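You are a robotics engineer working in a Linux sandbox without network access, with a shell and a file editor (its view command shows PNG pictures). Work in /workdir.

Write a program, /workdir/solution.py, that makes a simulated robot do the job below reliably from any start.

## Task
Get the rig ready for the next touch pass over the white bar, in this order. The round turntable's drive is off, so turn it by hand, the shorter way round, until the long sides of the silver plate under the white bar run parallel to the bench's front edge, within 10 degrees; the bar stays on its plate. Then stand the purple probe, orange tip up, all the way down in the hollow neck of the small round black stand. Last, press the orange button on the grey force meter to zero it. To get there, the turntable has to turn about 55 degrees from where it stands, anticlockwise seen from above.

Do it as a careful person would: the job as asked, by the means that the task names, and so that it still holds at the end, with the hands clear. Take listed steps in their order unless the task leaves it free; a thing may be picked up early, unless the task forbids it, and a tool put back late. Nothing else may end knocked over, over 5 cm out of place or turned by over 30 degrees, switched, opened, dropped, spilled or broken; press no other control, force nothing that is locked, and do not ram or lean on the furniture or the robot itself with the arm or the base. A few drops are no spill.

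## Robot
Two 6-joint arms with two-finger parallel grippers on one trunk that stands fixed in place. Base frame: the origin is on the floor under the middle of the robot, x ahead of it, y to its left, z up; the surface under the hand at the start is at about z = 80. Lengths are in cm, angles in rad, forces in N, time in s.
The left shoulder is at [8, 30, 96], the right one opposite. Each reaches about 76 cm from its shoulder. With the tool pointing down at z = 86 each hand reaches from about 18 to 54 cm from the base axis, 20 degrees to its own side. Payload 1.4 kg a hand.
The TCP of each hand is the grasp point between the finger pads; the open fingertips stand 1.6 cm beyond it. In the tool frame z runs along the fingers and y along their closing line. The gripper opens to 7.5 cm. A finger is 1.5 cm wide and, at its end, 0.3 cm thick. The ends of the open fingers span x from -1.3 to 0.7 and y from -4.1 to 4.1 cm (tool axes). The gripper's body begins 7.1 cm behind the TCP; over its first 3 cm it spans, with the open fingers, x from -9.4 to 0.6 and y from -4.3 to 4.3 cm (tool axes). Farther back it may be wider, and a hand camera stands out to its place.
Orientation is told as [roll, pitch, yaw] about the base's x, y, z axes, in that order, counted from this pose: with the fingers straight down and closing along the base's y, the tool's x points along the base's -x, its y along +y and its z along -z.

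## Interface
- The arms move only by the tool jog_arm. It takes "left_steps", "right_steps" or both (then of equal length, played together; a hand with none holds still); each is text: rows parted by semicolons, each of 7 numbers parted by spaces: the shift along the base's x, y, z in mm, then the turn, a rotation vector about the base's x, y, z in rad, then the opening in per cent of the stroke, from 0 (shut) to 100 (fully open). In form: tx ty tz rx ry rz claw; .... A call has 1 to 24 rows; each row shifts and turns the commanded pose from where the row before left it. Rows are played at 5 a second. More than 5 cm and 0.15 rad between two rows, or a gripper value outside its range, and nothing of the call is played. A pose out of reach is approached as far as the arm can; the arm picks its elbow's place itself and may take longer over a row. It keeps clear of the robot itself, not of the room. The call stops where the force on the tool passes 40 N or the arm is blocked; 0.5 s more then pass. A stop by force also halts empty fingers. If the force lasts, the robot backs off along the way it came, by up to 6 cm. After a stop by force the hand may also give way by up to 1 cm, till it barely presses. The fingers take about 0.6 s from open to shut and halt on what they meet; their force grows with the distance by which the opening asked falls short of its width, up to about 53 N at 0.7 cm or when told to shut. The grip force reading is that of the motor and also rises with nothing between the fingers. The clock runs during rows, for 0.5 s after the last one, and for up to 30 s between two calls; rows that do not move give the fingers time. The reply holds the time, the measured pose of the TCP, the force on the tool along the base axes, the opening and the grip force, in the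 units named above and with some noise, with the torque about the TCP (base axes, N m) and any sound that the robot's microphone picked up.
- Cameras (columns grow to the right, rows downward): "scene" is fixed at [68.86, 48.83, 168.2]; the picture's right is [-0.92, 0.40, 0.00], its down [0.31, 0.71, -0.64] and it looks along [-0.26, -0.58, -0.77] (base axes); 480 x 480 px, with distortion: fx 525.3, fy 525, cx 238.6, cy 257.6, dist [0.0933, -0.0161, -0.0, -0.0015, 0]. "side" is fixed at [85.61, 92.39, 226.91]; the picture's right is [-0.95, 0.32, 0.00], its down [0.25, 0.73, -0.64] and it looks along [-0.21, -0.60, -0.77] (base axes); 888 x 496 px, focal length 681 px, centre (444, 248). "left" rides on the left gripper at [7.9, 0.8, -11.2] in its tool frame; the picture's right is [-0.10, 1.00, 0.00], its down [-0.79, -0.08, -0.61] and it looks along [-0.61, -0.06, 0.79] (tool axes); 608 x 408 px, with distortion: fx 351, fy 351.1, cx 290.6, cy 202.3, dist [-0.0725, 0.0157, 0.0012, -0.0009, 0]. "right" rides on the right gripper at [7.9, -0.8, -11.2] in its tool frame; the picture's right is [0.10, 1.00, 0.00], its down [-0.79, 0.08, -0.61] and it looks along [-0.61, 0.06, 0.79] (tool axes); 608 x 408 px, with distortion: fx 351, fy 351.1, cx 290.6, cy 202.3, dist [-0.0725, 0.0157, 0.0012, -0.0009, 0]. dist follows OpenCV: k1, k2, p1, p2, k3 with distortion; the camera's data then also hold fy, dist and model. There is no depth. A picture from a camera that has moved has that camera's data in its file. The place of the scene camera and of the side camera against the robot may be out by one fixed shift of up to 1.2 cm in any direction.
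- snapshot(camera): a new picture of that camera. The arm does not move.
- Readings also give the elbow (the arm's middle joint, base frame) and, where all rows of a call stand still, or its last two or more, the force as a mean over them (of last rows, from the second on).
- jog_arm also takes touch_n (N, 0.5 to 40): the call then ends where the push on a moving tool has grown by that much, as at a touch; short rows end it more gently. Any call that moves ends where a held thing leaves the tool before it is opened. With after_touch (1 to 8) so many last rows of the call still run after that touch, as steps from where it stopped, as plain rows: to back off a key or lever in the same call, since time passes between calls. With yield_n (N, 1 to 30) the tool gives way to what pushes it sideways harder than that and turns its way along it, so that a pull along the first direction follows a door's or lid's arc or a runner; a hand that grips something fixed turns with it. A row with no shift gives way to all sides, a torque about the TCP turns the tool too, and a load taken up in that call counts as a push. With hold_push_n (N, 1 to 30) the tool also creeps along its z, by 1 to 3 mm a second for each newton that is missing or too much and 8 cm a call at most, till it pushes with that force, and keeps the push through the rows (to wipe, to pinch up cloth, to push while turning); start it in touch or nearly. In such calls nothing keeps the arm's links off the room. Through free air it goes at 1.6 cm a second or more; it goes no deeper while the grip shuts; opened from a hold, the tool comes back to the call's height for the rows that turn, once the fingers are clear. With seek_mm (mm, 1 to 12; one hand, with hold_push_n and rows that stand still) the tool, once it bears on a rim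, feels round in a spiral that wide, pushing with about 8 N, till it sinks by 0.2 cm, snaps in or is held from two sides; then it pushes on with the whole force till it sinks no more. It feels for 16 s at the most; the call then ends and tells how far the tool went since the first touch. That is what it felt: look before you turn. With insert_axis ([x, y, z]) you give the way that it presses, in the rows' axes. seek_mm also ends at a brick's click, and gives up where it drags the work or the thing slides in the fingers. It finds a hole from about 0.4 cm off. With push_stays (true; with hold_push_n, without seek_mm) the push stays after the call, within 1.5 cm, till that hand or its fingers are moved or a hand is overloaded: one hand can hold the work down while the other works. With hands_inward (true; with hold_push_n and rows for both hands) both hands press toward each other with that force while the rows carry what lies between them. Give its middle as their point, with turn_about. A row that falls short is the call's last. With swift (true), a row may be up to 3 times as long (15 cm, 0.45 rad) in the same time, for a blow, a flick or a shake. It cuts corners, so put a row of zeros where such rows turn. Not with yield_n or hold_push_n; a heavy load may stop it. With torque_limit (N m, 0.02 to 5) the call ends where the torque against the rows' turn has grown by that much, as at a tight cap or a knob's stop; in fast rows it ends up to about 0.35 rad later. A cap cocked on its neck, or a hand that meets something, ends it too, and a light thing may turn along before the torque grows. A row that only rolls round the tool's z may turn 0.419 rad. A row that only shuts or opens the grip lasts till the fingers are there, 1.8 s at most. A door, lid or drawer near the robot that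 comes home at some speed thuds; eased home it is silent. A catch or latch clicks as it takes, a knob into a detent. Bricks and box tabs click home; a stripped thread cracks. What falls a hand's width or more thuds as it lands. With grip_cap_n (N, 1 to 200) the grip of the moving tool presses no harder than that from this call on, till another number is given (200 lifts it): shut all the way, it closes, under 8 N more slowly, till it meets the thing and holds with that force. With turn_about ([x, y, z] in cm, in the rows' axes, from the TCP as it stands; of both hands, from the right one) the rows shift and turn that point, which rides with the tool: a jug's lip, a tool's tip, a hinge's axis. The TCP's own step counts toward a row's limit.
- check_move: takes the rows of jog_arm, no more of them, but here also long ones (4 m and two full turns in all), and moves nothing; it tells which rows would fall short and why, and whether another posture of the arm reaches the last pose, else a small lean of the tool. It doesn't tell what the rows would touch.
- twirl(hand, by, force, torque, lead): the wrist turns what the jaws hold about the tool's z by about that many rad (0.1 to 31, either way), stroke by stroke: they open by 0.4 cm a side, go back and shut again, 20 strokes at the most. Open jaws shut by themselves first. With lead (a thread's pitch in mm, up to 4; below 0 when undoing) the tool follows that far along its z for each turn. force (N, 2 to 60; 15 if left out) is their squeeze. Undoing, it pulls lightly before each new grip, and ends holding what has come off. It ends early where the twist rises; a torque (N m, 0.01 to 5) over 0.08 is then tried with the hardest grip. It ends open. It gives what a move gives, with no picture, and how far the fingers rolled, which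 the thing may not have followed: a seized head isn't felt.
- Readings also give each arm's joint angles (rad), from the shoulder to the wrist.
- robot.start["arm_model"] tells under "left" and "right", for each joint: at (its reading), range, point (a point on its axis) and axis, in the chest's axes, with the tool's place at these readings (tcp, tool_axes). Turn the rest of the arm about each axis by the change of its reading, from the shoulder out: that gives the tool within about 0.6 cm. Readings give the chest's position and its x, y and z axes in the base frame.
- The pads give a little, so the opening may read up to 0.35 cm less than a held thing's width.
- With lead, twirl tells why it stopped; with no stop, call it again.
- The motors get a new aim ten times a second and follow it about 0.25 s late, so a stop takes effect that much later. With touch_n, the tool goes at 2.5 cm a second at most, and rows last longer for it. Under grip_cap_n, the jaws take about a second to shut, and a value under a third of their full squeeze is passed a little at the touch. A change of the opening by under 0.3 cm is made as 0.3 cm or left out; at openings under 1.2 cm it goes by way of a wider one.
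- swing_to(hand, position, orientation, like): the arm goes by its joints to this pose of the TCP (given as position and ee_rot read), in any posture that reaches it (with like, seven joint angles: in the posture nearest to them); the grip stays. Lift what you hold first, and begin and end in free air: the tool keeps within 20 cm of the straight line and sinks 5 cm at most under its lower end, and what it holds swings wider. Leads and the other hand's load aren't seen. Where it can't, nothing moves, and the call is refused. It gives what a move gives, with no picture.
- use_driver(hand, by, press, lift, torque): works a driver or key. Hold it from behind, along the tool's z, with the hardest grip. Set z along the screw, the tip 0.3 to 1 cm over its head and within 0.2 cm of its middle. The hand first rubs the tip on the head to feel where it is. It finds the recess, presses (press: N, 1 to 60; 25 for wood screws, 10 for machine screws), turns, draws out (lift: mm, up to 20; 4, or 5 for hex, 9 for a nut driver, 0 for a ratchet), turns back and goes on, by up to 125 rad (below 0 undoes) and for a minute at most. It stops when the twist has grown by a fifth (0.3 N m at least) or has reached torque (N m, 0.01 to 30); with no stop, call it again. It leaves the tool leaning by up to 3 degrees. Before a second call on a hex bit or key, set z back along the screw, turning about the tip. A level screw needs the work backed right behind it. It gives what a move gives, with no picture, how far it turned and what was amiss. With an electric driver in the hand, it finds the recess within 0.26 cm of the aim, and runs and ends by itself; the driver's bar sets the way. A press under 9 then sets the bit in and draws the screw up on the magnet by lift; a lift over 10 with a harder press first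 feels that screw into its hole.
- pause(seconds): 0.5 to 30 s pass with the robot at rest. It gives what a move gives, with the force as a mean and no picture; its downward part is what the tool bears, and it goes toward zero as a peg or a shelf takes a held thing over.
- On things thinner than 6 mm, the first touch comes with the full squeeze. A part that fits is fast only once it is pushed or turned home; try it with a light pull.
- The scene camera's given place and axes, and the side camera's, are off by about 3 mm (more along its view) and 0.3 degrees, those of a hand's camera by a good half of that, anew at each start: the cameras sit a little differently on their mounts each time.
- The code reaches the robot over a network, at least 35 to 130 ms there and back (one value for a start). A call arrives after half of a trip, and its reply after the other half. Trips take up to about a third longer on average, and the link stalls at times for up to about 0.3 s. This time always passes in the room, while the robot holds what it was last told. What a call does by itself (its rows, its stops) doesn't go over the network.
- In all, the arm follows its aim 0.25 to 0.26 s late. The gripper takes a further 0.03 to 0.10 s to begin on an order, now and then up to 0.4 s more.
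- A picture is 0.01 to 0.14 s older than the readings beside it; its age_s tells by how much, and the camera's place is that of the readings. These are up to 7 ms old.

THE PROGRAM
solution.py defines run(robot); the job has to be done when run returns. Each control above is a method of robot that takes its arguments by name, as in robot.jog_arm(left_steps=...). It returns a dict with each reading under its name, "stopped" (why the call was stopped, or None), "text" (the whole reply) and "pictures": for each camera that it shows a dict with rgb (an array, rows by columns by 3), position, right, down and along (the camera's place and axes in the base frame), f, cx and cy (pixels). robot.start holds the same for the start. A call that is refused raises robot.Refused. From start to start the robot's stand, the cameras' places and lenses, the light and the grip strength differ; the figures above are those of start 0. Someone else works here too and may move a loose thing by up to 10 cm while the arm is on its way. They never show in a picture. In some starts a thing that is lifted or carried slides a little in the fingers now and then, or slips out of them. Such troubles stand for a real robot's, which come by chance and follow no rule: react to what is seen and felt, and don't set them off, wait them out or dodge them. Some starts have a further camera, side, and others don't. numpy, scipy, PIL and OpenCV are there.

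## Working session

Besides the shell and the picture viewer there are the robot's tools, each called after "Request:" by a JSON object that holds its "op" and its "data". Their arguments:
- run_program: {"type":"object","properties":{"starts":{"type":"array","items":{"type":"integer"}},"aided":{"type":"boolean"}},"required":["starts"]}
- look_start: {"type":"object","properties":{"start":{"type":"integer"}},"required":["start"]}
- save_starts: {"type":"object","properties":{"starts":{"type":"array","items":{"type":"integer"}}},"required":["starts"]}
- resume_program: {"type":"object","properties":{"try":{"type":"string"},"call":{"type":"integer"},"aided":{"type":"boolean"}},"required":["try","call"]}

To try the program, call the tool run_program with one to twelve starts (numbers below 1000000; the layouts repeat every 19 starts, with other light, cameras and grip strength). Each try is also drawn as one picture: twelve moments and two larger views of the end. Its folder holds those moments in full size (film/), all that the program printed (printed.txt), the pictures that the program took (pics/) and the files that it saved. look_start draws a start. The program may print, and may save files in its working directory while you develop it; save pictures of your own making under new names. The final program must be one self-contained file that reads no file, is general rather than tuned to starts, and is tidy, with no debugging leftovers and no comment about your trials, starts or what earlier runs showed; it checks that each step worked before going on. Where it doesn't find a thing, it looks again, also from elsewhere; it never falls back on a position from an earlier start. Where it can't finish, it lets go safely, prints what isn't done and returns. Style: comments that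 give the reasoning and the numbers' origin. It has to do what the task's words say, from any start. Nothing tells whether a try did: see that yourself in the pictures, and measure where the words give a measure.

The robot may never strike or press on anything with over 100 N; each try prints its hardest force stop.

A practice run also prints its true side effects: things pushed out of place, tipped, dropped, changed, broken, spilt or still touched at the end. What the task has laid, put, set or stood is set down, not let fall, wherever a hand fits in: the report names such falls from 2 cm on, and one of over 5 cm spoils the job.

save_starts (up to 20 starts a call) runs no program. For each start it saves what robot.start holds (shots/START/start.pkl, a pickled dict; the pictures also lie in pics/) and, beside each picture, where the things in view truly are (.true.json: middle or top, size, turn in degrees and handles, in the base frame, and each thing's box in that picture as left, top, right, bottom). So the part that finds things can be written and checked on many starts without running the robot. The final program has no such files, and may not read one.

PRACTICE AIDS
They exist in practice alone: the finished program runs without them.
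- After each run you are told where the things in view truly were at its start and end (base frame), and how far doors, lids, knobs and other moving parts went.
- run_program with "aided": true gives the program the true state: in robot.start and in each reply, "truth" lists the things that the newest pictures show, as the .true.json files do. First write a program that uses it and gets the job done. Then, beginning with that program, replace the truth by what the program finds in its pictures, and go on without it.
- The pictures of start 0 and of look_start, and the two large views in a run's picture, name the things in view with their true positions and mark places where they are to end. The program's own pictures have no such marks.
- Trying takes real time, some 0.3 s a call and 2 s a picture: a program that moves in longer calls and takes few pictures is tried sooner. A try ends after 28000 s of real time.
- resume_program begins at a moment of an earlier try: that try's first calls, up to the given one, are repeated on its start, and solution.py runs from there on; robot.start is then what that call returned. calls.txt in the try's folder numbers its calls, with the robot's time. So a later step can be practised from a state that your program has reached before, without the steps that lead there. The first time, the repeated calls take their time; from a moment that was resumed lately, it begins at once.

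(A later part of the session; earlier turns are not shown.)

```bash
cd /workdir && cp solution.py dev/solution_v10.py && ls runs/057_start4001 && head -c 1500 runs/057_start4001/calls.txt; for s in $(seq 4000 4011); do echo "== $s: $(grep -c . runs/057_start$s/calls.txt) $(grep -ci 'left the tool' runs/057_start$s/calls.txt) $(grep -ci 'thud' runs/057_start$s/calls.txt) $(grep -ci 'blocked' runs/057_start$s/calls.txt)"; done; cat dev/u30.py
```

```text
calls.txt
film
film.png
pics
printed.txt
solution.py
1 11.1 s jog_arm
2 14.5 s jog_arm
3 14.6 s snapshot
4 17.8 s jog_arm
5 19.6 s jog_arm
6 21.0 s jog_arm
7 21.8 s jog_arm
8 22.6 s jog_arm
9 23.4 s jog_arm
10 24.2 s jog_arm
11 25.0 s jog_arm
12 25.8 s jog_arm
13 26.6 s jog_arm
14 27.4 s jog_arm
15 28.3 s jog_arm
16 29.1 s jog_arm
17 29.9 s jog_arm
18 30.7 s jog_arm
19 33.6 s jog_arm
20 33.7 s snapshot
21 36.8 s jog_arm
22 36.9 s snapshot
23 38.6 s jog_arm
24 38.7 s snapshot
25 40.3 s jog_arm
26 41.3 s jog_arm
27 42.3 s jog_arm
28 43.1 s jog_arm
29 44.7 s jog_arm
30 44.9 s snapshot
31 47.5 s jog_arm
32 47.5 s snapshot
33 50.0 s jog_arm
34 51.4 s jog_arm
35 53.1 s jog_arm
36 53.9 s jog_arm
37 54.7 s jog_arm
38 55.6 s jog_arm
39 56.4 s jog_arm
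40 57.2 s jog_arm
41 58.0 s jog_arm
42 58.8 s jog_arm
43 59.6 s jog_arm
44 60.5 s jog_arm
45 61.5 s jog_arm
46 61.6 s snapshot
47 63.0 s jog_arm
48 63.1 s snapshot
49 64.3 s jog_arm
50 64.3 s snapshot
51 65.9 s jog_arm
52 67.0 s jog_arm
53 67.8 s jog_arm
54 69.4 s jog_arm
55 69.5 s snapshot
56 72.5 s snapshot
57 79.3 s jog_arm
58 79.4 s snapshot
59 82.2 s snapshot
60 85.9 s jog_arm
61 89.8 s jog_arm
62 91.4 s jog_arm
63 91.5 s snapshot
64 93.9 s jog_arm
65 94.0 s snapshot
66 95.5 s jog_arm
67 96.3 s jog_arm
68 97.1 s jog_arm
69 97.9 s jog_arm
70 98.7 s jog_arm
71 99.5 s jog_arm
72 100.3 s jog_arm
73 101.1 s jog_arm
74 102.8 s jog_arm
75 103.6 s jog_arm
76 105.1 s jog_arm
77 105.2 s snapshot
78 107.8 s snapshot
79 110.2 s jog_arm
80 111.8 s jog_arm
81 111.9 s snapshot
82 114.0 s jog_arm
83 1== 4000: 108 0 0 0
== 4001: 159 0 0 0
== 4002: 114 0 0 0
== 4003: 109 0 0 0
== 4004: 105 0 0 0
== 4005: 137 0 0 0
== 4006: 126 0 0 0
== 4007: 111 0 0 0
== 4008: 108 0 0 0
== 4009: 108 0 0 0
== 4010: 108 0 0 0
== 4011: 144 0 0 0
from L import *
import os
from PIL import Image
def pic(run,tag):
    p=json.load(open(f'/workdir/runs/{run}/pics/{tag}.json')); p['rgb']=np.array(Image.open(f'/workdir/runs/{run}/pics/{tag}.png').convert('RGB')); return p
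if __name__=='__main__':
  run='050_start3002'; S=start(0)[0]
  p0=pic(run,'000_right'); mount=relative(Pose(np.array(S['right_position']),Rotation.from_euler('xyz',S['right_ee_rot']).as_matrix()@DOWN),camera_pose(S['pictures']['right']))
  for r,tag in [(run,'088_right'),('050_start3006','070_right'),('050_start3006','073_right')]:
    p=pic(r,tag); cam=camera_pose(p); hand=hand_for(mount,cam); v=View(p,cam,True)
    h=find_held_probe(v,hand,held_pose(rad(35)))
    z=h.axes[:,2]; print(tag,h.at,z,'lean %.0f'%deg(np.arctan2(-z[2],z[0])),'corner in probe frame',relative(h,Pose(FINGERTIP,np.eye(3))).at)
```

View /workdir/runs/057_start4001/film.png

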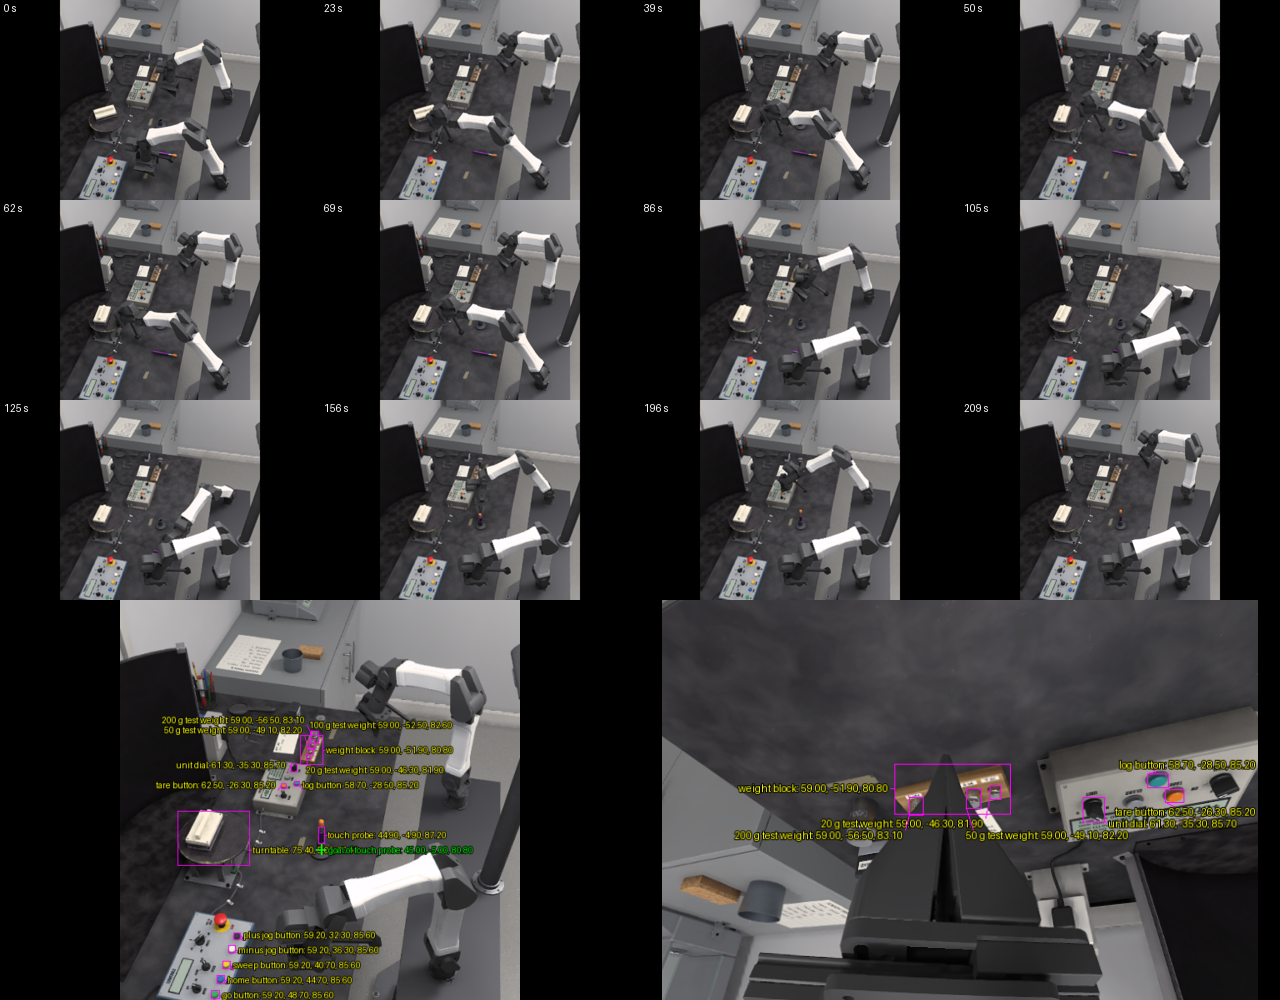

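```bash
cd /workdir && cat > dev/u37.py <<'E'
import sys,glob,os
from PIL import Image,ImageDraw
# montage of hand pictures of a run: u37.py run [first last]
run=sys.argv[1]; lo=int(sys.argv[2]) if len(sys.argv)>2 else 0; hi=int(sys.argv[3]) if len(sys.argv)>3 else 999
fs=[f for f in sorted(glob.glob(f'/workdir/runs/{run}/pics/*.png')) if lo<=int(os.path.basename(f)[:3])<=hi and ('left' in f[-10:] or 'right' in f[-10:])]
W,H=304,204; n=5
im=Image.new('RGB',(W*n,H*((len(fs)+n-1)//n)))
for i,f in enumerate(fs):
    t=Image.open(f).convert('RGB').resize((W,H)); ImageDraw.Draw(t).text((3,3),os.path.basename(f),fill='yellow'); im.paste(t,(W*(i%n),H*(i//n)))
im.save(f'/workdir/v/m_{run}.png'); print(len(fs))
E
for s in 4001 4005 4006 4011; do python dev/u37.py 057_start$s 20; done; python - <<'E'
import glob,os
for s in range(4000,4012):
    fs=sorted(glob.glob(f'/workdir/runs/057_start{s}/pics/*.png'))
    print(s,' '.join(os.path.basename(f)[:5] for f in fs if not os.path.basename(f).startswith('000')))
E
```

```text
13
11
13
10
4000 004_l 023_s 025_s 027_s 029_s 036_s 040_l 043_l 058_l 064_l 067_l 087_l 100_l 101_s 106_r 108_r 125_s 126_r
4001 004_l 024_s 026_s 028_s 035_s 037_l 054_s 056_s 058_s 064_s 065_s 068_s 069_s 075_r 077_r 091_s 092_s 096_r 099_r 117_r 120_r 124_r 141_r 152_r 153_s 160_r 163_r 182_s 183_r
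4002 004_l 022_s 024_s 026_s 028_s 030_s 037_s 038_s 047_r 049_r 066_r 069_r 073_r 094_r 106_r 107_s 114_r 117_r 134_s 135_r
4003 004_l 022_s 024_s 026_s 028_s 033_s 034_s 041_r 043_r 057_r 060_r 065_r 086_r 099_r 100_s 106_r 109_r 127_s 128_r
4004 004_l 022_s 024_s 026_s 033_s 040_r 042_r 056_r 059_r 064_r 084_r 096_r 097_s 103_r 106_r 124_s 125_r
4005 004_l 022_s 024_s 026_s 028_s 035_s 037_l 052_s 054_s 056_s 058_s 062_s 063_s 070_r 073_r 090_r 094_r 098_r 117_r 129_r 130_s 137_r 139_r 157_s 158_r
4006 004_l 022_s 024_s 026_s 033_s 034_s 041_r 043_r 056_r 059_s 063_r 066_r 082_r 085_r 089_r 109_r 121_r 122_s 125_r 129_r 147_s 148_r
4007 004_l 022_s 024_s 026_s 028_s 034_s 038_l 041_l 056_l 061_l 063_l 086_l 099_l 100_s 109_r 111_r 131_s 132_r
4008 004_l 022_s 024_s 026_s 028_s 035_s 036_s 043_r 045_r 059_r 062_r 065_r 086_r 098_r 099_s 105_r 108_r 126_s 127_r
4009 004_r 021_s 023_s 025_s 027_s 034_s 038_r 041_r 058_r 061_r 065_r 085_r 098_r 099_s 106_r 108_r 127_s 128_r
4010 004_l 022_s 024_s 026_s 028_s 035_s 039_l 042_l 057_l 060_l 062_l 083_l 096_l 097_s 102_r 104_r 125_s 126_l
4011 004_l 027_s 029_s 031_s 033_s 040_s 061_s 063_s 065_s 067_s 074_s 078_r 081_r 096_r 099_r 104_r 125_r 136_r 137_s 144_r 147_r 166_s 167_r
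```

View /workdir/v/m_057_start4001.png

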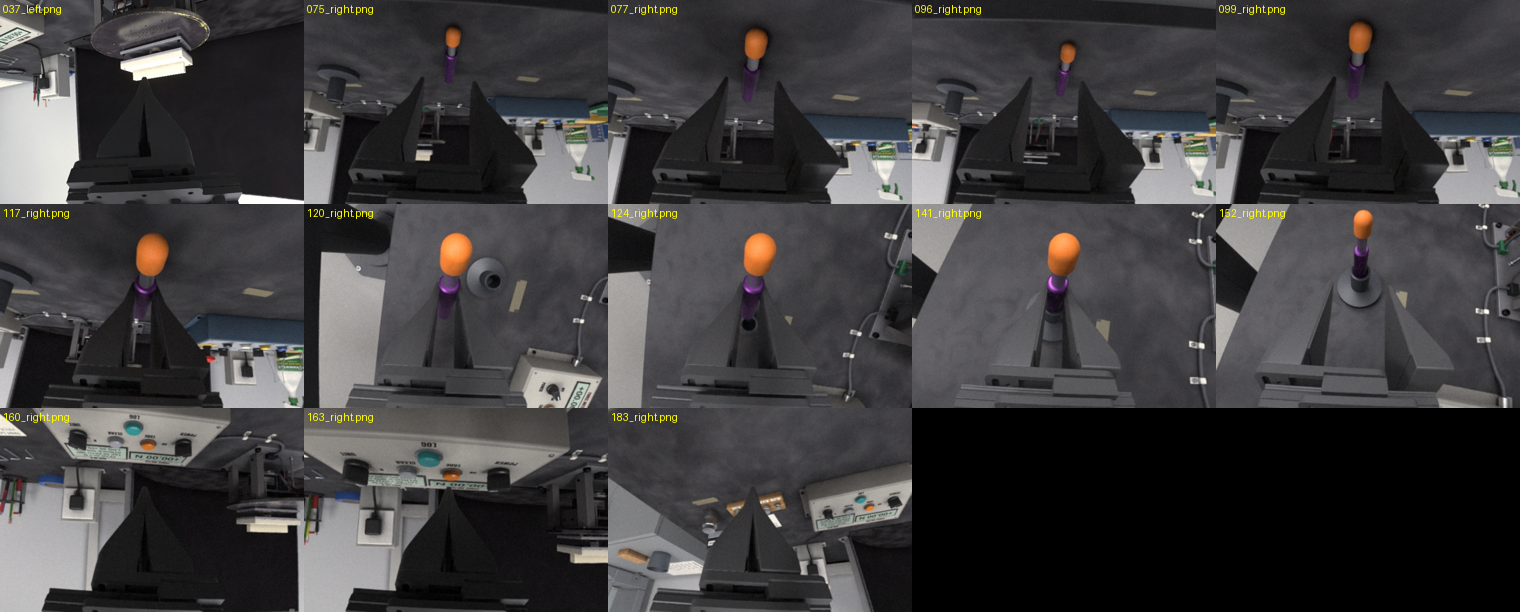

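View /workdir/v/m_057_start4006.png

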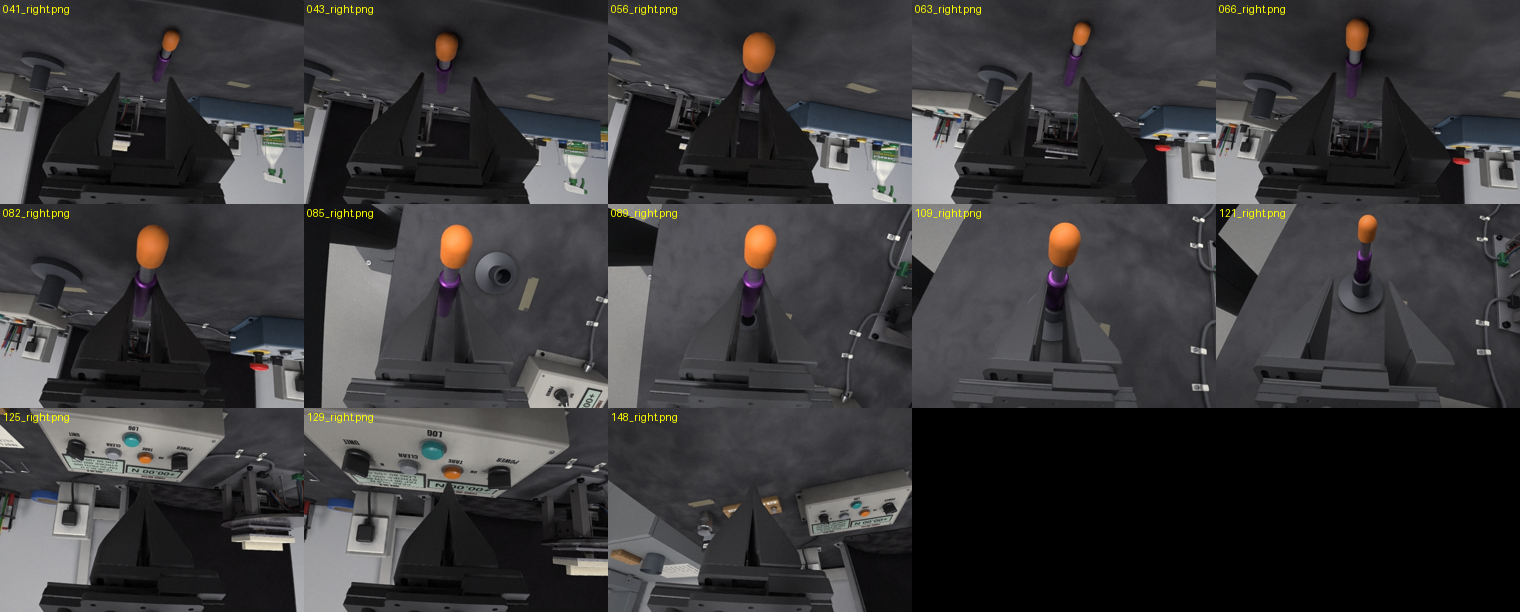

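Request:
{"op": "run_program", "data": {"starts": [50017,61234,72345,83456,94567,105678,216789,327890,438901,549012,660123,771234]}}

```text
start 50017: the program ran to its end; ended at 146 s after 107 calls; force stops 0; side effects: none; picture: runs/058_start50017/film.png
truly, at the start (base frame, cm): turntable middle [75.2, 9.7, 90.9], turned to 35.0 degrees (shut 0.0, open 90.0); touch probe middle [38.6, 20.0, 80.8], turned -90.0 degrees; probe stand well top [45.0, 0.0, 80.8], turned -90.0 degrees; tare button middle [62.5, -21.3, 85.2], slid to -0.0 (shut 0.0, open 0.4); rubber tip middle [32.1, 20.0, 80.8], turned -90.0 degrees; log button middle [58.7, -23.5, 85.2], slid to -0.0 (shut 0.0, open 0.4); plus jog button middle [59.2, 37.3, 85.6], slid to -0.0 (shut 0.0, open 0.4); unit dial middle [61.3, -30.3, 85.7], turned to -40.0 degrees (shut -40.0, open 40.0); minus jog button middle [59.2, 41.3, 85.6], slid to -0.0 (shut 0.0, open 0.4); 20 g test weight middle [59.0, -41.3, 81.9], turned -90.0 degrees; clear button middle [62.5, -25.7, 85.2], slid to -0.0 (shut 0.0, open 0.4); 50 g test weight middle [59.0, -44.1, 82.2], turned -90.0 degrees; stop knob middle [64.3, 34.9, 87.9], slid to 0.0 (shut 0.0, open 0.8); sweep button middle [59.2, 45.7, 85.6], slid to -0.0 (shut 0.0, open 0.4); meter switch middle [61.3, -16.7, 85.7], turned to 60.0 degrees (shut 0.0, open 60.0); weight block middle [59.0, -46.9, 80.8], turned -90.0 degrees
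truly, at the end (base frame, cm): turntable middle [75.4, 10.0, 90.9], turned to 89.9 degrees (shut 0.0, open 90.0); touch probe middle [45.1, 0.3, 87.2], turned 118.0 degrees; probe stand well top [45.0, 0.1, 80.8], turned -90.0 degrees; tare button middle [62.5, -21.3, 85.2], slid to -0.0 (shut 0.0, open 0.4); minus jog button middle [59.2, 41.3, 85.6], slid to -0.0 (shut 0.0, open 0.4); sweep button middle [59.2, 45.7, 85.6], slid to -0.0 (shut 0.0, open 0.4); plus jog button middle [59.2, 37.3, 85.6], slid to -0.0 (shut 0.0, open 0.4); 50 g test weight middle [59.0, -44.1, 82.2], turned -90.0 degrees; 20 g test weight middle [59.0, -41.3, 81.9], turned -90.0 degrees; 100 g test weight middle [59.0, -47.5, 82.6], turned -90.0 degrees; 200 g test weight middle [59.0, -51.5, 83.1], turned -90.0 degrees; weight block middle [59.0, -46.9, 80.8], turned -90.0 degrees; unit dial middle [61.3, -30.3, 85.7], turned to -40.0 degrees (shut -40.0, open 40.0); speed dial middle [63.9, 47.3, 86.1], turned to 40.0 degrees (shut -40.0, open 40.0); stop knob middle [64.3, 34.9, 87.9], slid to 0.0 (shut 0.0, open 0.8); log button middle [58.7, -23.5, 85.2], slid to -0.0 (shut 0.0, open 0.4)
truly, parts that move: turntable turns from 0 (shut) to 90 (open) degrees: 35 at the start, 32.7 to 89.9 on the way, 89.9 at the end; tare button slides from 0 (shut) to 4 (open) mm: -0 at the start, -0 to 4 on the way, -0 at the end; log button slides from 0 (shut) to 4 (open) mm: -0 at the start, -0 to -0 on the way, -0 at the end; plus jog button slides from 0 (shut) to 4 (open) mm: -0 at the start, -0 to -0 on the way, -0 at the end; unit dial turns from -40 (shut) to 40 (open) degrees: -40 at the start, -40 to -40 on the way, -40 at the end; minus jog button slides from 0 (shut) to 4 (open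) mm: -0 at the start, -0 to -0 on the way, -0 at the end; clear button slides from 0 (shut) to 4 (open) mm: -0 at the start, -0 to -0 on the way, -0 at the end; stop knob slides from 0 (shut) to 8 (open) mm: 0 at the start, 0 to 0 on the way, 0 at the end
Done: plate parallel to the front edge, probe in its stand, meter zeroed.

start 61234: the program ran to its end; ended at 175 s after 116 calls; force stops 0; side effects: none; picture: runs/058_start61234/film.png
truly, at the start (base frame, cm): turntable middle [75.2, 4.7, 90.9], turned to 35.0 degrees (shut 0.0, open 90.0); touch probe middle [38.6, 15.0, 80.8], turned -90.0 degrees; probe stand well top [45.0, -5.0, 80.8], turned -90.0 degrees; tare button middle [62.5, -26.3, 85.2], slid to -0.0 (shut 0.0, open 0.4); rubber tip middle [32.1, 15.0, 80.8], turned -90.0 degrees; log button middle [58.7, -28.5, 85.2], slid to -0.0 (shut 0.0, open 0.4); plus jog button middle [59.2, 32.3, 85.6], slid to -0.0 (shut 0.0, open 0.4); minus jog button middle [59.2, 36.3, 85.6], slid to -0.0 (shut 0.0, open 0.4); unit dial middle [61.3, -35.3, 85.7], turned to -40.0 degrees (shut -40.0, open 40.0); sweep button middle [59.2, 40.7, 85.6], slid to -0.0 (shut 0.0, open 0.4); clear button middle [62.5, -30.7, 85.2], slid to -0.0 (shut 0.0, open 0.4); meter switch middle [61.3, -21.7, 85.7], turned to 60.0 degrees (shut 0.0, open 60.0); home button middle [59.2, 44.7, 85.6], slid to -0.0 (shut 0.0, open 0.4); stop knob middle [64.3, 29.9, 87.9], slid to 0.0 (shut 0.0, open 0.8); 20 g test weight middle [59.0, -46.3, 81.9], turned -90.0 degrees; probe stand middle [45.0, -5.0, 82.7], turned -90.0 degrees
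truly, at the end (base frame, cm): turntable middle [75.4, 5.0, 90.9], turned to 91.5 degrees (shut 0.0, open 90.0); touch probe middle [45.0, -4.7, 87.2], turned 132.0 degrees; probe stand well top [45.0, -4.9, 80.8], turned -90.0 degrees; tare button middle [62.5, -26.3, 85.2], slid to -0.0 (shut 0.0, open 0.4); sweep button middle [59.2, 40.7, 85.6], slid to -0.0 (shut 0.0, open 0.4); home button middle [59.2, 44.7, 85.6], slid to -0.0 (shut 0.0, open 0.4); go button middle [59.2, 48.7, 85.6], slid to -0.0 (shut 0.0, open 0.4); minus jog button middle [59.2, 36.3, 85.6], slid to -0.0 (shut 0.0, open 0.4); 20 g test weight middle [59.0, -46.3, 81.9], turned -90.0 degrees; 50 g test weight middle [59.0, -49.1, 82.2], turned -90.0 degrees; unit dial middle [61.3, -35.3, 85.7], turned to -40.0 degrees (shut -40.0, open 40.0); plus jog button middle [59.2, 32.3, 85.6], slid to -0.0 (shut 0.0, open 0.4); log button middle [58.7, -28.5, 85.2], slid to -0.0 (shut 0.0, open 0.4); 100 g test weight middle [59.0, -52.5, 82.6], turned -90.0 degrees; weight block middle [59.0, -51.9, 80.8], turned -90.0 degrees; 200 g test weight middle [59.0, -56.5, 83.1], turned -90.0 degrees
truly, parts that move: turntable turns from 0 (shut) to 90 (open) degrees: 35 at the start, 31.9 to 91.5 on the way, 91.5 at the end; tare button slides from 0 (shut) to 4 (open) mm: -0 at the start, -0 to 4 on the way, -0 at the end; log button slides from 0 (shut) to 4 (open) mm: -0 at the start, -0 to -0 on the way, -0 at the end; plus jog button slides from 0 (shut) to 4 (open) mm: -0 at the start, -0 to -0 on the way, -0 at the end; minus jog button slides from 0 (shut) to 4 (open) mm: -0 at the start, -0 to -0 on the way, -0 at the end; unit dial turns from -40 (shut) to 40 (open) degrees: -40 at the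 start, -40 to -40 on the way, -40 at the end; sweep button slides from 0 (shut) to 4 (open) mm: -0 at the start, -0 to -0 on the way, -0 at the end; clear button slides from 0 (shut) to 4 (open) mm: -0 at the start, -0 to -0 on the way, -0 at the end
Done: plate parallel to the front edge, probe in its stand, meter zeroed.

start 72345: the program ran to its end; ended at 152 s after 109 calls; force stops 0; side effects: none; picture: runs/058_start72345/film.png
truly, at the start (base frame, cm): turntable middle [80.2, 4.7, 90.9], turned to 35.0 degrees (shut 0.0, open 90.0); touch probe middle [43.6, 15.0, 80.8], turned -90.0 degrees; probe stand well top [50.0, -5.0, 80.8], turned -90.0 degrees; tare button middle [67.5, -26.3, 85.2], slid to -0.0 (shut 0.0, open 0.4); rubber tip middle [37.1, 15.0, 80.8], turned -90.0 degrees; log button middle [63.7, -28.5, 85.2], slid to -0.0 (shut 0.0, open 0.4); plus jog button middle [64.2, 32.3, 85.6], slid to -0.0 (shut 0.0, open 0.4); minus jog button middle [64.2, 36.3, 85.6], slid to -0.0 (shut 0.0, open 0.4); sweep button middle [64.2, 40.7, 85.6], slid to -0.0 (shut 0.0, open 0.4); unit dial middle [66.3, -35.3, 85.7], turned to -40.0 degrees (shut -40.0, open 40.0); clear button middle [67.5, -30.7, 85.2], slid to -0.0 (shut 0.0, open 0.4); meter switch middle [66.3, -21.7, 85.7], turned to 60.0 degrees (shut 0.0, open 60.0); probe stand middle [50.0, -5.0, 82.7], turned -90.0 degrees; home button middle [64.2, 44.7, 85.6], slid to -0.0 (shut 0.0, open 0.4); stop knob middle [69.3, 29.9, 87.9], slid to 0.0 (shut 0.0, open 0.8); 20 g test weight middle [64.0, -46.3, 81.9], turned -90.0 degrees
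truly, at the end (base frame, cm): turntable middle [80.4, 5.0, 90.9], turned to 88.7 degrees (shut 0.0, open 90.0); touch probe middle [49.9, -4.9, 87.2], turned -171.0 degrees; probe stand well top [50.0, -5.0, 80.8], turned -90.0 degrees; tare button middle [67.5, -26.3, 85.2], slid to -0.0 (shut 0.0, open 0.4); home button middle [64.2, 44.7, 85.6], slid to -0.0 (shut 0.0, open 0.4); sweep button middle [64.2, 40.7, 85.6], slid to -0.0 (shut 0.0, open 0.4); go button middle [64.2, 48.7, 85.6], slid to -0.0 (shut 0.0, open 0.4); minus jog button middle [64.2, 36.3, 85.6], slid to -0.0 (shut 0.0, open 0.4); 20 g test weight middle [64.0, -46.3, 81.9], turned -90.0 degrees; 50 g test weight middle [64.0, -49.1, 82.2], turned -90.0 degrees; plus jog button middle [64.2, 32.3, 85.6], slid to -0.0 (shut 0.0, open 0.4); 100 g test weight middle [64.0, -52.5, 82.6], turned -90.0 degrees; unit dial middle [66.3, -35.3, 85.7], turned to -40.0 degrees (shut -40.0, open 40.0); log button middle [63.7, -28.5, 85.2], slid to -0.0 (shut 0.0, open 0.4); weight block middle [64.0, -51.9, 80.8], turned -90.0 degrees; 200 g test weight middle [64.0, -56.5, 83.1], turned -90.0 degrees
truly, parts that move: turntable turns from 0 (shut) to 90 (open) degrees: 35 at the start, 34.1 to 89.2 on the way, 88.7 at the end; tare button slides from 0 (shut) to 4 (open) mm: -0 at the start, -0 to 4 on the way, -0 at the end; log button slides from 0 (shut) to 4 (open) mm: -0 at the start, -0 to -0 on the way, -0 at the end; plus jog button slides from 0 (shut) to 4 (open) mm: -0 at the start, -0 to -0 on the way, -0 at the end; minus jog button slides from 0 (shut) to 4 (open) mm: -0 at the start, -0 to -0 on the way, -0 at the end; sweep button slides from 0 (shut) to 4 (open) mm: -0 at the start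, -0 to -0 on the way, -0 at the end; unit dial turns from -40 (shut) to 40 (open) degrees: -40 at the start, -40 to -40 on the way, -40 at the end; clear button slides from 0 (shut) to 4 (open) mm: -0 at the start, -0 to -0 on the way, -0 at the end
Done: plate parallel to the front edge, probe in its stand, meter zeroed.

start 83456: the program ran to its end; ended at 144 s after 108 calls; force stops 0; side effects: none; picture: runs/058_start83456/film.png
truly, at the start (base frame, cm): turntable middle [80.2, -0.3, 90.9], turned to 35.0 degrees (shut 0.0, open 90.0); touch probe middle [43.6, 10.0, 80.8], turned -90.0 degrees; probe stand well top [50.0, -10.0, 80.8], turned -90.0 degrees; tare button middle [67.5, -31.3, 85.2], slid to -0.0 (shut 0.0, open 0.4); rubber tip middle [37.1, 10.0, 80.8], turned -90.0 degrees; probe stand middle [50.0, -10.0, 82.7], turned -90.0 degrees; log button middle [63.7, -33.5, 85.2], slid to -0.0 (shut 0.0, open 0.4); minus jog button middle [64.2, 31.3, 85.6], slid to -0.0 (shut 0.0, open 0.4); plus jog button middle [64.2, 27.3, 85.6], slid to -0.0 (shut 0.0, open 0.4); sweep button middle [64.2, 35.7, 85.6], slid to -0.0 (shut 0.0, open 0.4); home button middle [64.2, 39.7, 85.6], slid to -0.0 (shut 0.0, open 0.4); meter switch middle [66.3, -26.7, 85.7], turned to 60.0 degrees (shut 0.0, open 60.0); go button middle [64.2, 43.7, 85.6], slid to -0.0 (shut 0.0, open 0.4); clear button middle [67.5, -35.7, 85.2], slid to -0.0 (shut 0.0, open 0.4); unit dial middle [66.3, -40.3, 85.7], turned to -40.0 degrees (shut -40.0, open 40.0); stop knob middle [69.3, 24.9, 87.9], slid to 0.0 (shut 0.0, open 0.8)
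truly, at the end (base frame, cm): turntable middle [80.4, 0.0, 90.9], turned to 92.0 degrees (shut 0.0, open 90.0); touch probe middle [50.2, -9.8, 87.2], turned 170.0 degrees; probe stand well top [50.2, -9.8, 80.8], turned -88.0 degrees; tare button middle [67.5, -31.3, 85.2], slid to -0.0 (shut 0.0, open 0.4); go button middle [64.2, 43.7, 85.6], slid to -0.0 (shut 0.0, open 0.4); home button middle [64.2, 39.7, 85.6], slid to -0.0 (shut 0.0, open 0.4); sweep button middle [64.2, 35.7, 85.6], slid to -0.0 (shut 0.0, open 0.4); minus jog button middle [64.2, 31.3, 85.6], slid to -0.0 (shut 0.0, open 0.4); log button middle [63.7, -33.5, 85.2], slid to -0.0 (shut 0.0, open 0.4); unit dial middle [66.3, -40.3, 85.7], turned to -40.0 degrees (shut -40.0, open 40.0); plus jog button middle [64.2, 27.3, 85.6], slid to -0.0 (shut 0.0, open 0.4); 20 g test weight middle [64.0, -51.3, 81.9], turned -90.0 degrees; 50 g test weight middle [64.0, -54.1, 82.2], turned -90.0 degrees; drive switch middle [68.9, 43.3, 86.1], turned to 0.0 degrees (shut 0.0, open 60.0); speed dial middle [68.9, 37.3, 86.1], turned to 40.0 degrees (shut -40.0, open 40.0); clear button middle [67.5, -35.7, 85.2], slid to -0.0 (shut 0.0, open 0.4)
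truly, parts that move: turntable turns from 0 (shut) to 90 (open) degrees: 35 at the start, 33.4 to 92 on the way, 92 at the end; tare button slides from 0 (shut) to 4 (open) mm: -0 at the start, -0 to 4 on the way, -0 at the end; log button slides from 0 (shut) to 4 (open) mm: -0 at the start, -0 to -0 on the way, -0 at the end; minus jog button slides from 0 (shut) to 4 (open) mm: -0 at the start, -0 to -0 on the way, -0 at the end; plus jog button slides from 0 (shut) to 4 (open) mm: -0 at the start, -0 to -0 on the way, -0 at the end; sweep button slides from 0 (shut) to 4 (open) mm: -0 at the start, -0 to -0 on the way, -0 at the end; home button slides from 0 (shut) to 4 (open) mm: -0 at the start, -0 to -0 on the way, -0 at the end; meter switch turns from 0 (shut) to 60 (open) degrees: 60 at the start, 60 to 60 on the way, 60 at the end
Done: plate parallel to the front edge, probe in its stand, meter zeroed.

start 94567: the program ran to its end; ended at 161 s after 109 calls; force stops 0; side effects: none; picture: runs/058_start94567/film.png
truly, at the start (base frame, cm): turntable middle [80.2, -0.3, 90.9], turned to 35.0 degrees (shut 0.0, open 90.0); touch probe middle [43.6, 10.0, 80.8], turned -90.0 degrees; probe stand well top [50.0, -10.0, 80.8], turned -90.0 degrees; tare button middle [67.5, -31.3, 85.2], slid to -0.0 (shut 0.0, open 0.4); rubber tip middle [37.1, 10.0, 80.8], turned -90.0 degrees; probe stand middle [50.0, -10.0, 82.7], turned -90.0 degrees; minus jog button middle [64.2, 31.3, 85.6], slid to -0.0 (shut 0.0, open 0.4); plus jog button middle [64.2, 27.3, 85.6], slid to -0.0 (shut 0.0, open 0.4); log button middle [63.7, -33.5, 85.2], slid to -0.0 (shut 0.0, open 0.4); sweep button middle [64.2, 35.7, 85.6], slid to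 -0.0 (shut 0.0, open 0.4); home button middle [64.2, 39.7, 85.6], slid to -0.0 (shut 0.0, open 0.4); meter switch middle [66.3, -26.7, 85.7], turned to 60.0 degrees (shut 0.0, open 60.0); go button middle [64.2, 43.7, 85.6], slid to -0.0 (shut 0.0, open 0.4); clear button middle [67.5, -35.7, 85.2], slid to -0.0 (shut 0.0, open 0.4); unit dial middle [66.3, -40.3, 85.7], turned to -40.0 degrees (shut -40.0, open 40.0); stop knob middle [69.3, 24.9, 87.9], slid to 0.0 (shut 0.0, open 0.8)
truly, at the end (base frame, cm): turntable middle [80.4, 0.0, 90.9], turned to 90.7 degrees (shut 0.0, open 90.0); touch probe middle [50.0, -10.0, 87.2], turned 178.0 degrees; probe stand well top [50.0, -10.0, 80.8], turned -90.0 degrees; tare button middle [67.5, -31.3, 85.2], slid to -0.0 (shut 0.0, open 0.4); go button middle [64.2, 43.7, 85.6], slid to -0.0 (shut 0.0, open 0.4); home button middle [64.2, 39.7, 85.6], slid to -0.0 (shut 0.0, open 0.4); log button middle [63.7, -33.5, 85.2], slid to -0.0 (shut 0.0, open 0.4); sweep button middle [64.2, 35.7, 85.6], slid to -0.0 (shut 0.0, open 0.4); unit dial middle [66.3, -40.3, 85.7], turned to -40.0 degrees (shut -40.0, open 40.0); minus jog button middle [64.2, 31.3, 85.6], slid to -0.0 (shut 0.0, open 0.4); 20 g test weight middle [64.0, -51.3, 81.9], turned -90.0 degrees; 50 g test weight middle [64.0, -54.1, 82.2], turned -90.0 degrees; plus jog button middle [64.2, 27.3, 85.6], slid to -0.0 (shut 0.0, open 0.4); clear button middle [67.5, -35.7, 85.2], slid to -0.0 (shut 0.0, open 0.4); 100 g test weight middle [64.0, -57.5, 82.6], turned -90.0 degrees; rubber tip middle [50.0, -10.0, 93.7], turned 178.0 degrees
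truly, parts that move: turntable turns from 0 (shut) to 90 (open) degrees: 35 at the start, 33.6 to 90.7 on the way, 90.7 at the end; tare button slides from 0 (shut) to 4 (open) mm: -0 at the start, -0 to 4 on the way, -0 at the end; minus jog button slides from 0 (shut) to 4 (open) mm: -0 at the start, -0 to -0 on the way, -0 at the end; plus jog button slides from 0 (shut) to 4 (open) mm: -0 at the start, -0 to -0 on the way, -0 at the end; log button slides from 0 (shut) to 4 (open) mm: -0 at the start, -0 to -0 on the way, -0 at the end; sweep button slides from 0 (shut) to 4 (open) mm: -0 at the start, -0 to -0 on the way, -0 at the end; home button slides from 0 (shut) to 4 (open) mm: -0 at the start, -0 to -0 on the way, -0 at the end; meter switch turns from 0 (shut) to 60 (open) degrees: 60 at the start, 60 to 60 on the way, 60 at the end
Done: plate parallel to the front edge, probe in its stand, meter zeroed.

start 105678: the program ran to its end; ended at 161 s after 113 calls; force stops 0; side effects: none; picture: runs/058_start105678/film.png
truly, at the start (base frame, cm): turntable middle [80.2, -0.3, 90.9], turned to 35.0 degrees (shut 0.0, open 90.0); touch probe middle [43.6, 10.0, 80.8], turned -90.0 degrees; probe stand well top [50.0, -10.0, 80.8], turned -90.0 degrees; tare button middle [67.5, -31.3, 85.2], slid to -0.0 (shut 0.0, open 0.4); rubber tip middle [37.1, 10.0, 80.8], turned -90.0 degrees; probe stand middle [50.0, -10.0, 82.7], turned -90.0 degrees; minus jog button middle [64.2, 31.3, 85.6], slid to -0.0 (shut 0.0, open 0.4); log button middle [63.7, -33.5, 85.2], slid to -0.0 (shut 0.0, open 0.4); plus jog button middle [64.2, 27.3, 85.6], slid to -0.0 (shut 0.0, open 0.4); sweep button middle [64.2, 35.7, 85.6], slid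 to -0.0 (shut 0.0, open 0.4); home button middle [64.2, 39.7, 85.6], slid to -0.0 (shut 0.0, open 0.4); meter switch middle [66.3, -26.7, 85.7], turned to 60.0 degrees (shut 0.0, open 60.0); go button middle [64.2, 43.7, 85.6], slid to -0.0 (shut 0.0, open 0.4); clear button middle [67.5, -35.7, 85.2], slid to -0.0 (shut 0.0, open 0.4); unit dial middle [66.3, -40.3, 85.7], turned to -40.0 degrees (shut -40.0, open 40.0); stop knob middle [69.3, 24.9, 87.9], slid to 0.0 (shut 0.0, open 0.8)
truly, at the end (base frame, cm): turntable middle [80.4, 0.0, 90.9], turned to 92.8 degrees (shut 0.0, open 90.0); touch probe middle [50.1, -9.9, 87.2], turned 177.0 degrees; probe stand well top [50.0, -10.0, 80.8], turned -90.0 degrees; tare button middle [67.5, -31.3, 85.2], slid to -0.0 (shut 0.0, open 0.4); go button middle [64.2, 43.7, 85.6], slid to -0.0 (shut 0.0, open 0.4); home button middle [64.2, 39.7, 85.6], slid to -0.0 (shut 0.0, open 0.4); sweep button middle [64.2, 35.7, 85.6], slid to -0.0 (shut 0.0, open 0.4); log button middle [63.7, -33.5, 85.2], slid to -0.0 (shut 0.0, open 0.4); unit dial middle [66.3, -40.3, 85.7], turned to -40.0 degrees (shut -40.0, open 40.0); minus jog button middle [64.2, 31.3, 85.6], slid to -0.0 (shut 0.0, open 0.4); 20 g test weight middle [64.0, -51.3, 81.9], turned -90.0 degrees; 50 g test weight middle [64.0, -54.1, 82.2], turned -90.0 degrees; plus jog button middle [64.2, 27.3, 85.6], slid to -0.0 (shut 0.0, open 0.4); clear button middle [67.5, -35.7, 85.2], slid to -0.0 (shut 0.0, open 0.4); rubber tip middle [50.1, -9.9, 93.7], turned 177.0 degrees; 100 g test weight middle [64.0, -57.5, 82.6], turned -90.0 degrees
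truly, parts that move: turntable turns from 0 (shut) to 90 (open) degrees: 35 at the start, 33.8 to 92.8 on the way, 92.8 at the end; tare button slides from 0 (shut) to 4 (open) mm: -0 at the start, -0 to 4 on the way, -0 at the end; minus jog button slides from 0 (shut) to 4 (open) mm: -0 at the start, -0 to -0 on the way, -0 at the end; log button slides from 0 (shut) to 4 (open) mm: -0 at the start, -0 to -0 on the way, -0 at the end; plus jog button slides from 0 (shut) to 4 (open) mm: -0 at the start, -0 to -0 on the way, -0 at the end; sweep button slides from 0 (shut) to 4 (open) mm: -0 at the start, -0 to -0 on the way, -0 at the end; home button slides from 0 (shut) to 4 (open) mm: -0 at the start, -0 to -0 on the way, -0 at the end; meter switch turns from 0 (shut) to 60 (open) degrees: 60 at the start, 60 to 60 on the way, 60 at the end
Done: plate parallel to the front edge, probe in its stand, meter zeroed.

start 216789: the program ran to its end; ended at 151 s after 105 calls; force stops 0; side effects: none; picture: runs/058_start216789/film.png
truly, at the start (base frame, cm): turntable middle [75.2, 4.7, 90.9], turned to 35.0 degrees (shut 0.0, open 90.0); touch probe middle [38.6, 15.0, 80.8], turned -90.0 degrees; probe stand well top [45.0, -5.0, 80.8], turned -90.0 degrees; tare button middle [62.5, -26.3, 85.2], slid to -0.0 (shut 0.0, open 0.4); rubber tip middle [32.1, 15.0, 80.8], turned -90.0 degrees; log button middle [58.7, -28.5, 85.2], slid to -0.0 (shut 0.0, open 0.4); plus jog button middle [59.2, 32.3, 85.6], slid to -0.0 (shut 0.0, open 0.4); minus jog button middle [59.2, 36.3, 85.6], slid to -0.0 (shut 0.0, open 0.4); unit dial middle [61.3, -35.3, 85.7], turned to -40.0 degrees (shut -40.0, open 40.0); sweep button middle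 [59.2, 40.7, 85.6], slid to -0.0 (shut 0.0, open 0.4); clear button middle [62.5, -30.7, 85.2], slid to -0.0 (shut 0.0, open 0.4); meter switch middle [61.3, -21.7, 85.7], turned to 60.0 degrees (shut 0.0, open 60.0); home button middle [59.2, 44.7, 85.6], slid to -0.0 (shut 0.0, open 0.4); stop knob middle [64.3, 29.9, 87.9], slid to 0.0 (shut 0.0, open 0.8); 20 g test weight middle [59.0, -46.3, 81.9], turned -90.0 degrees; probe stand middle [45.0, -5.0, 82.7], turned -90.0 degrees
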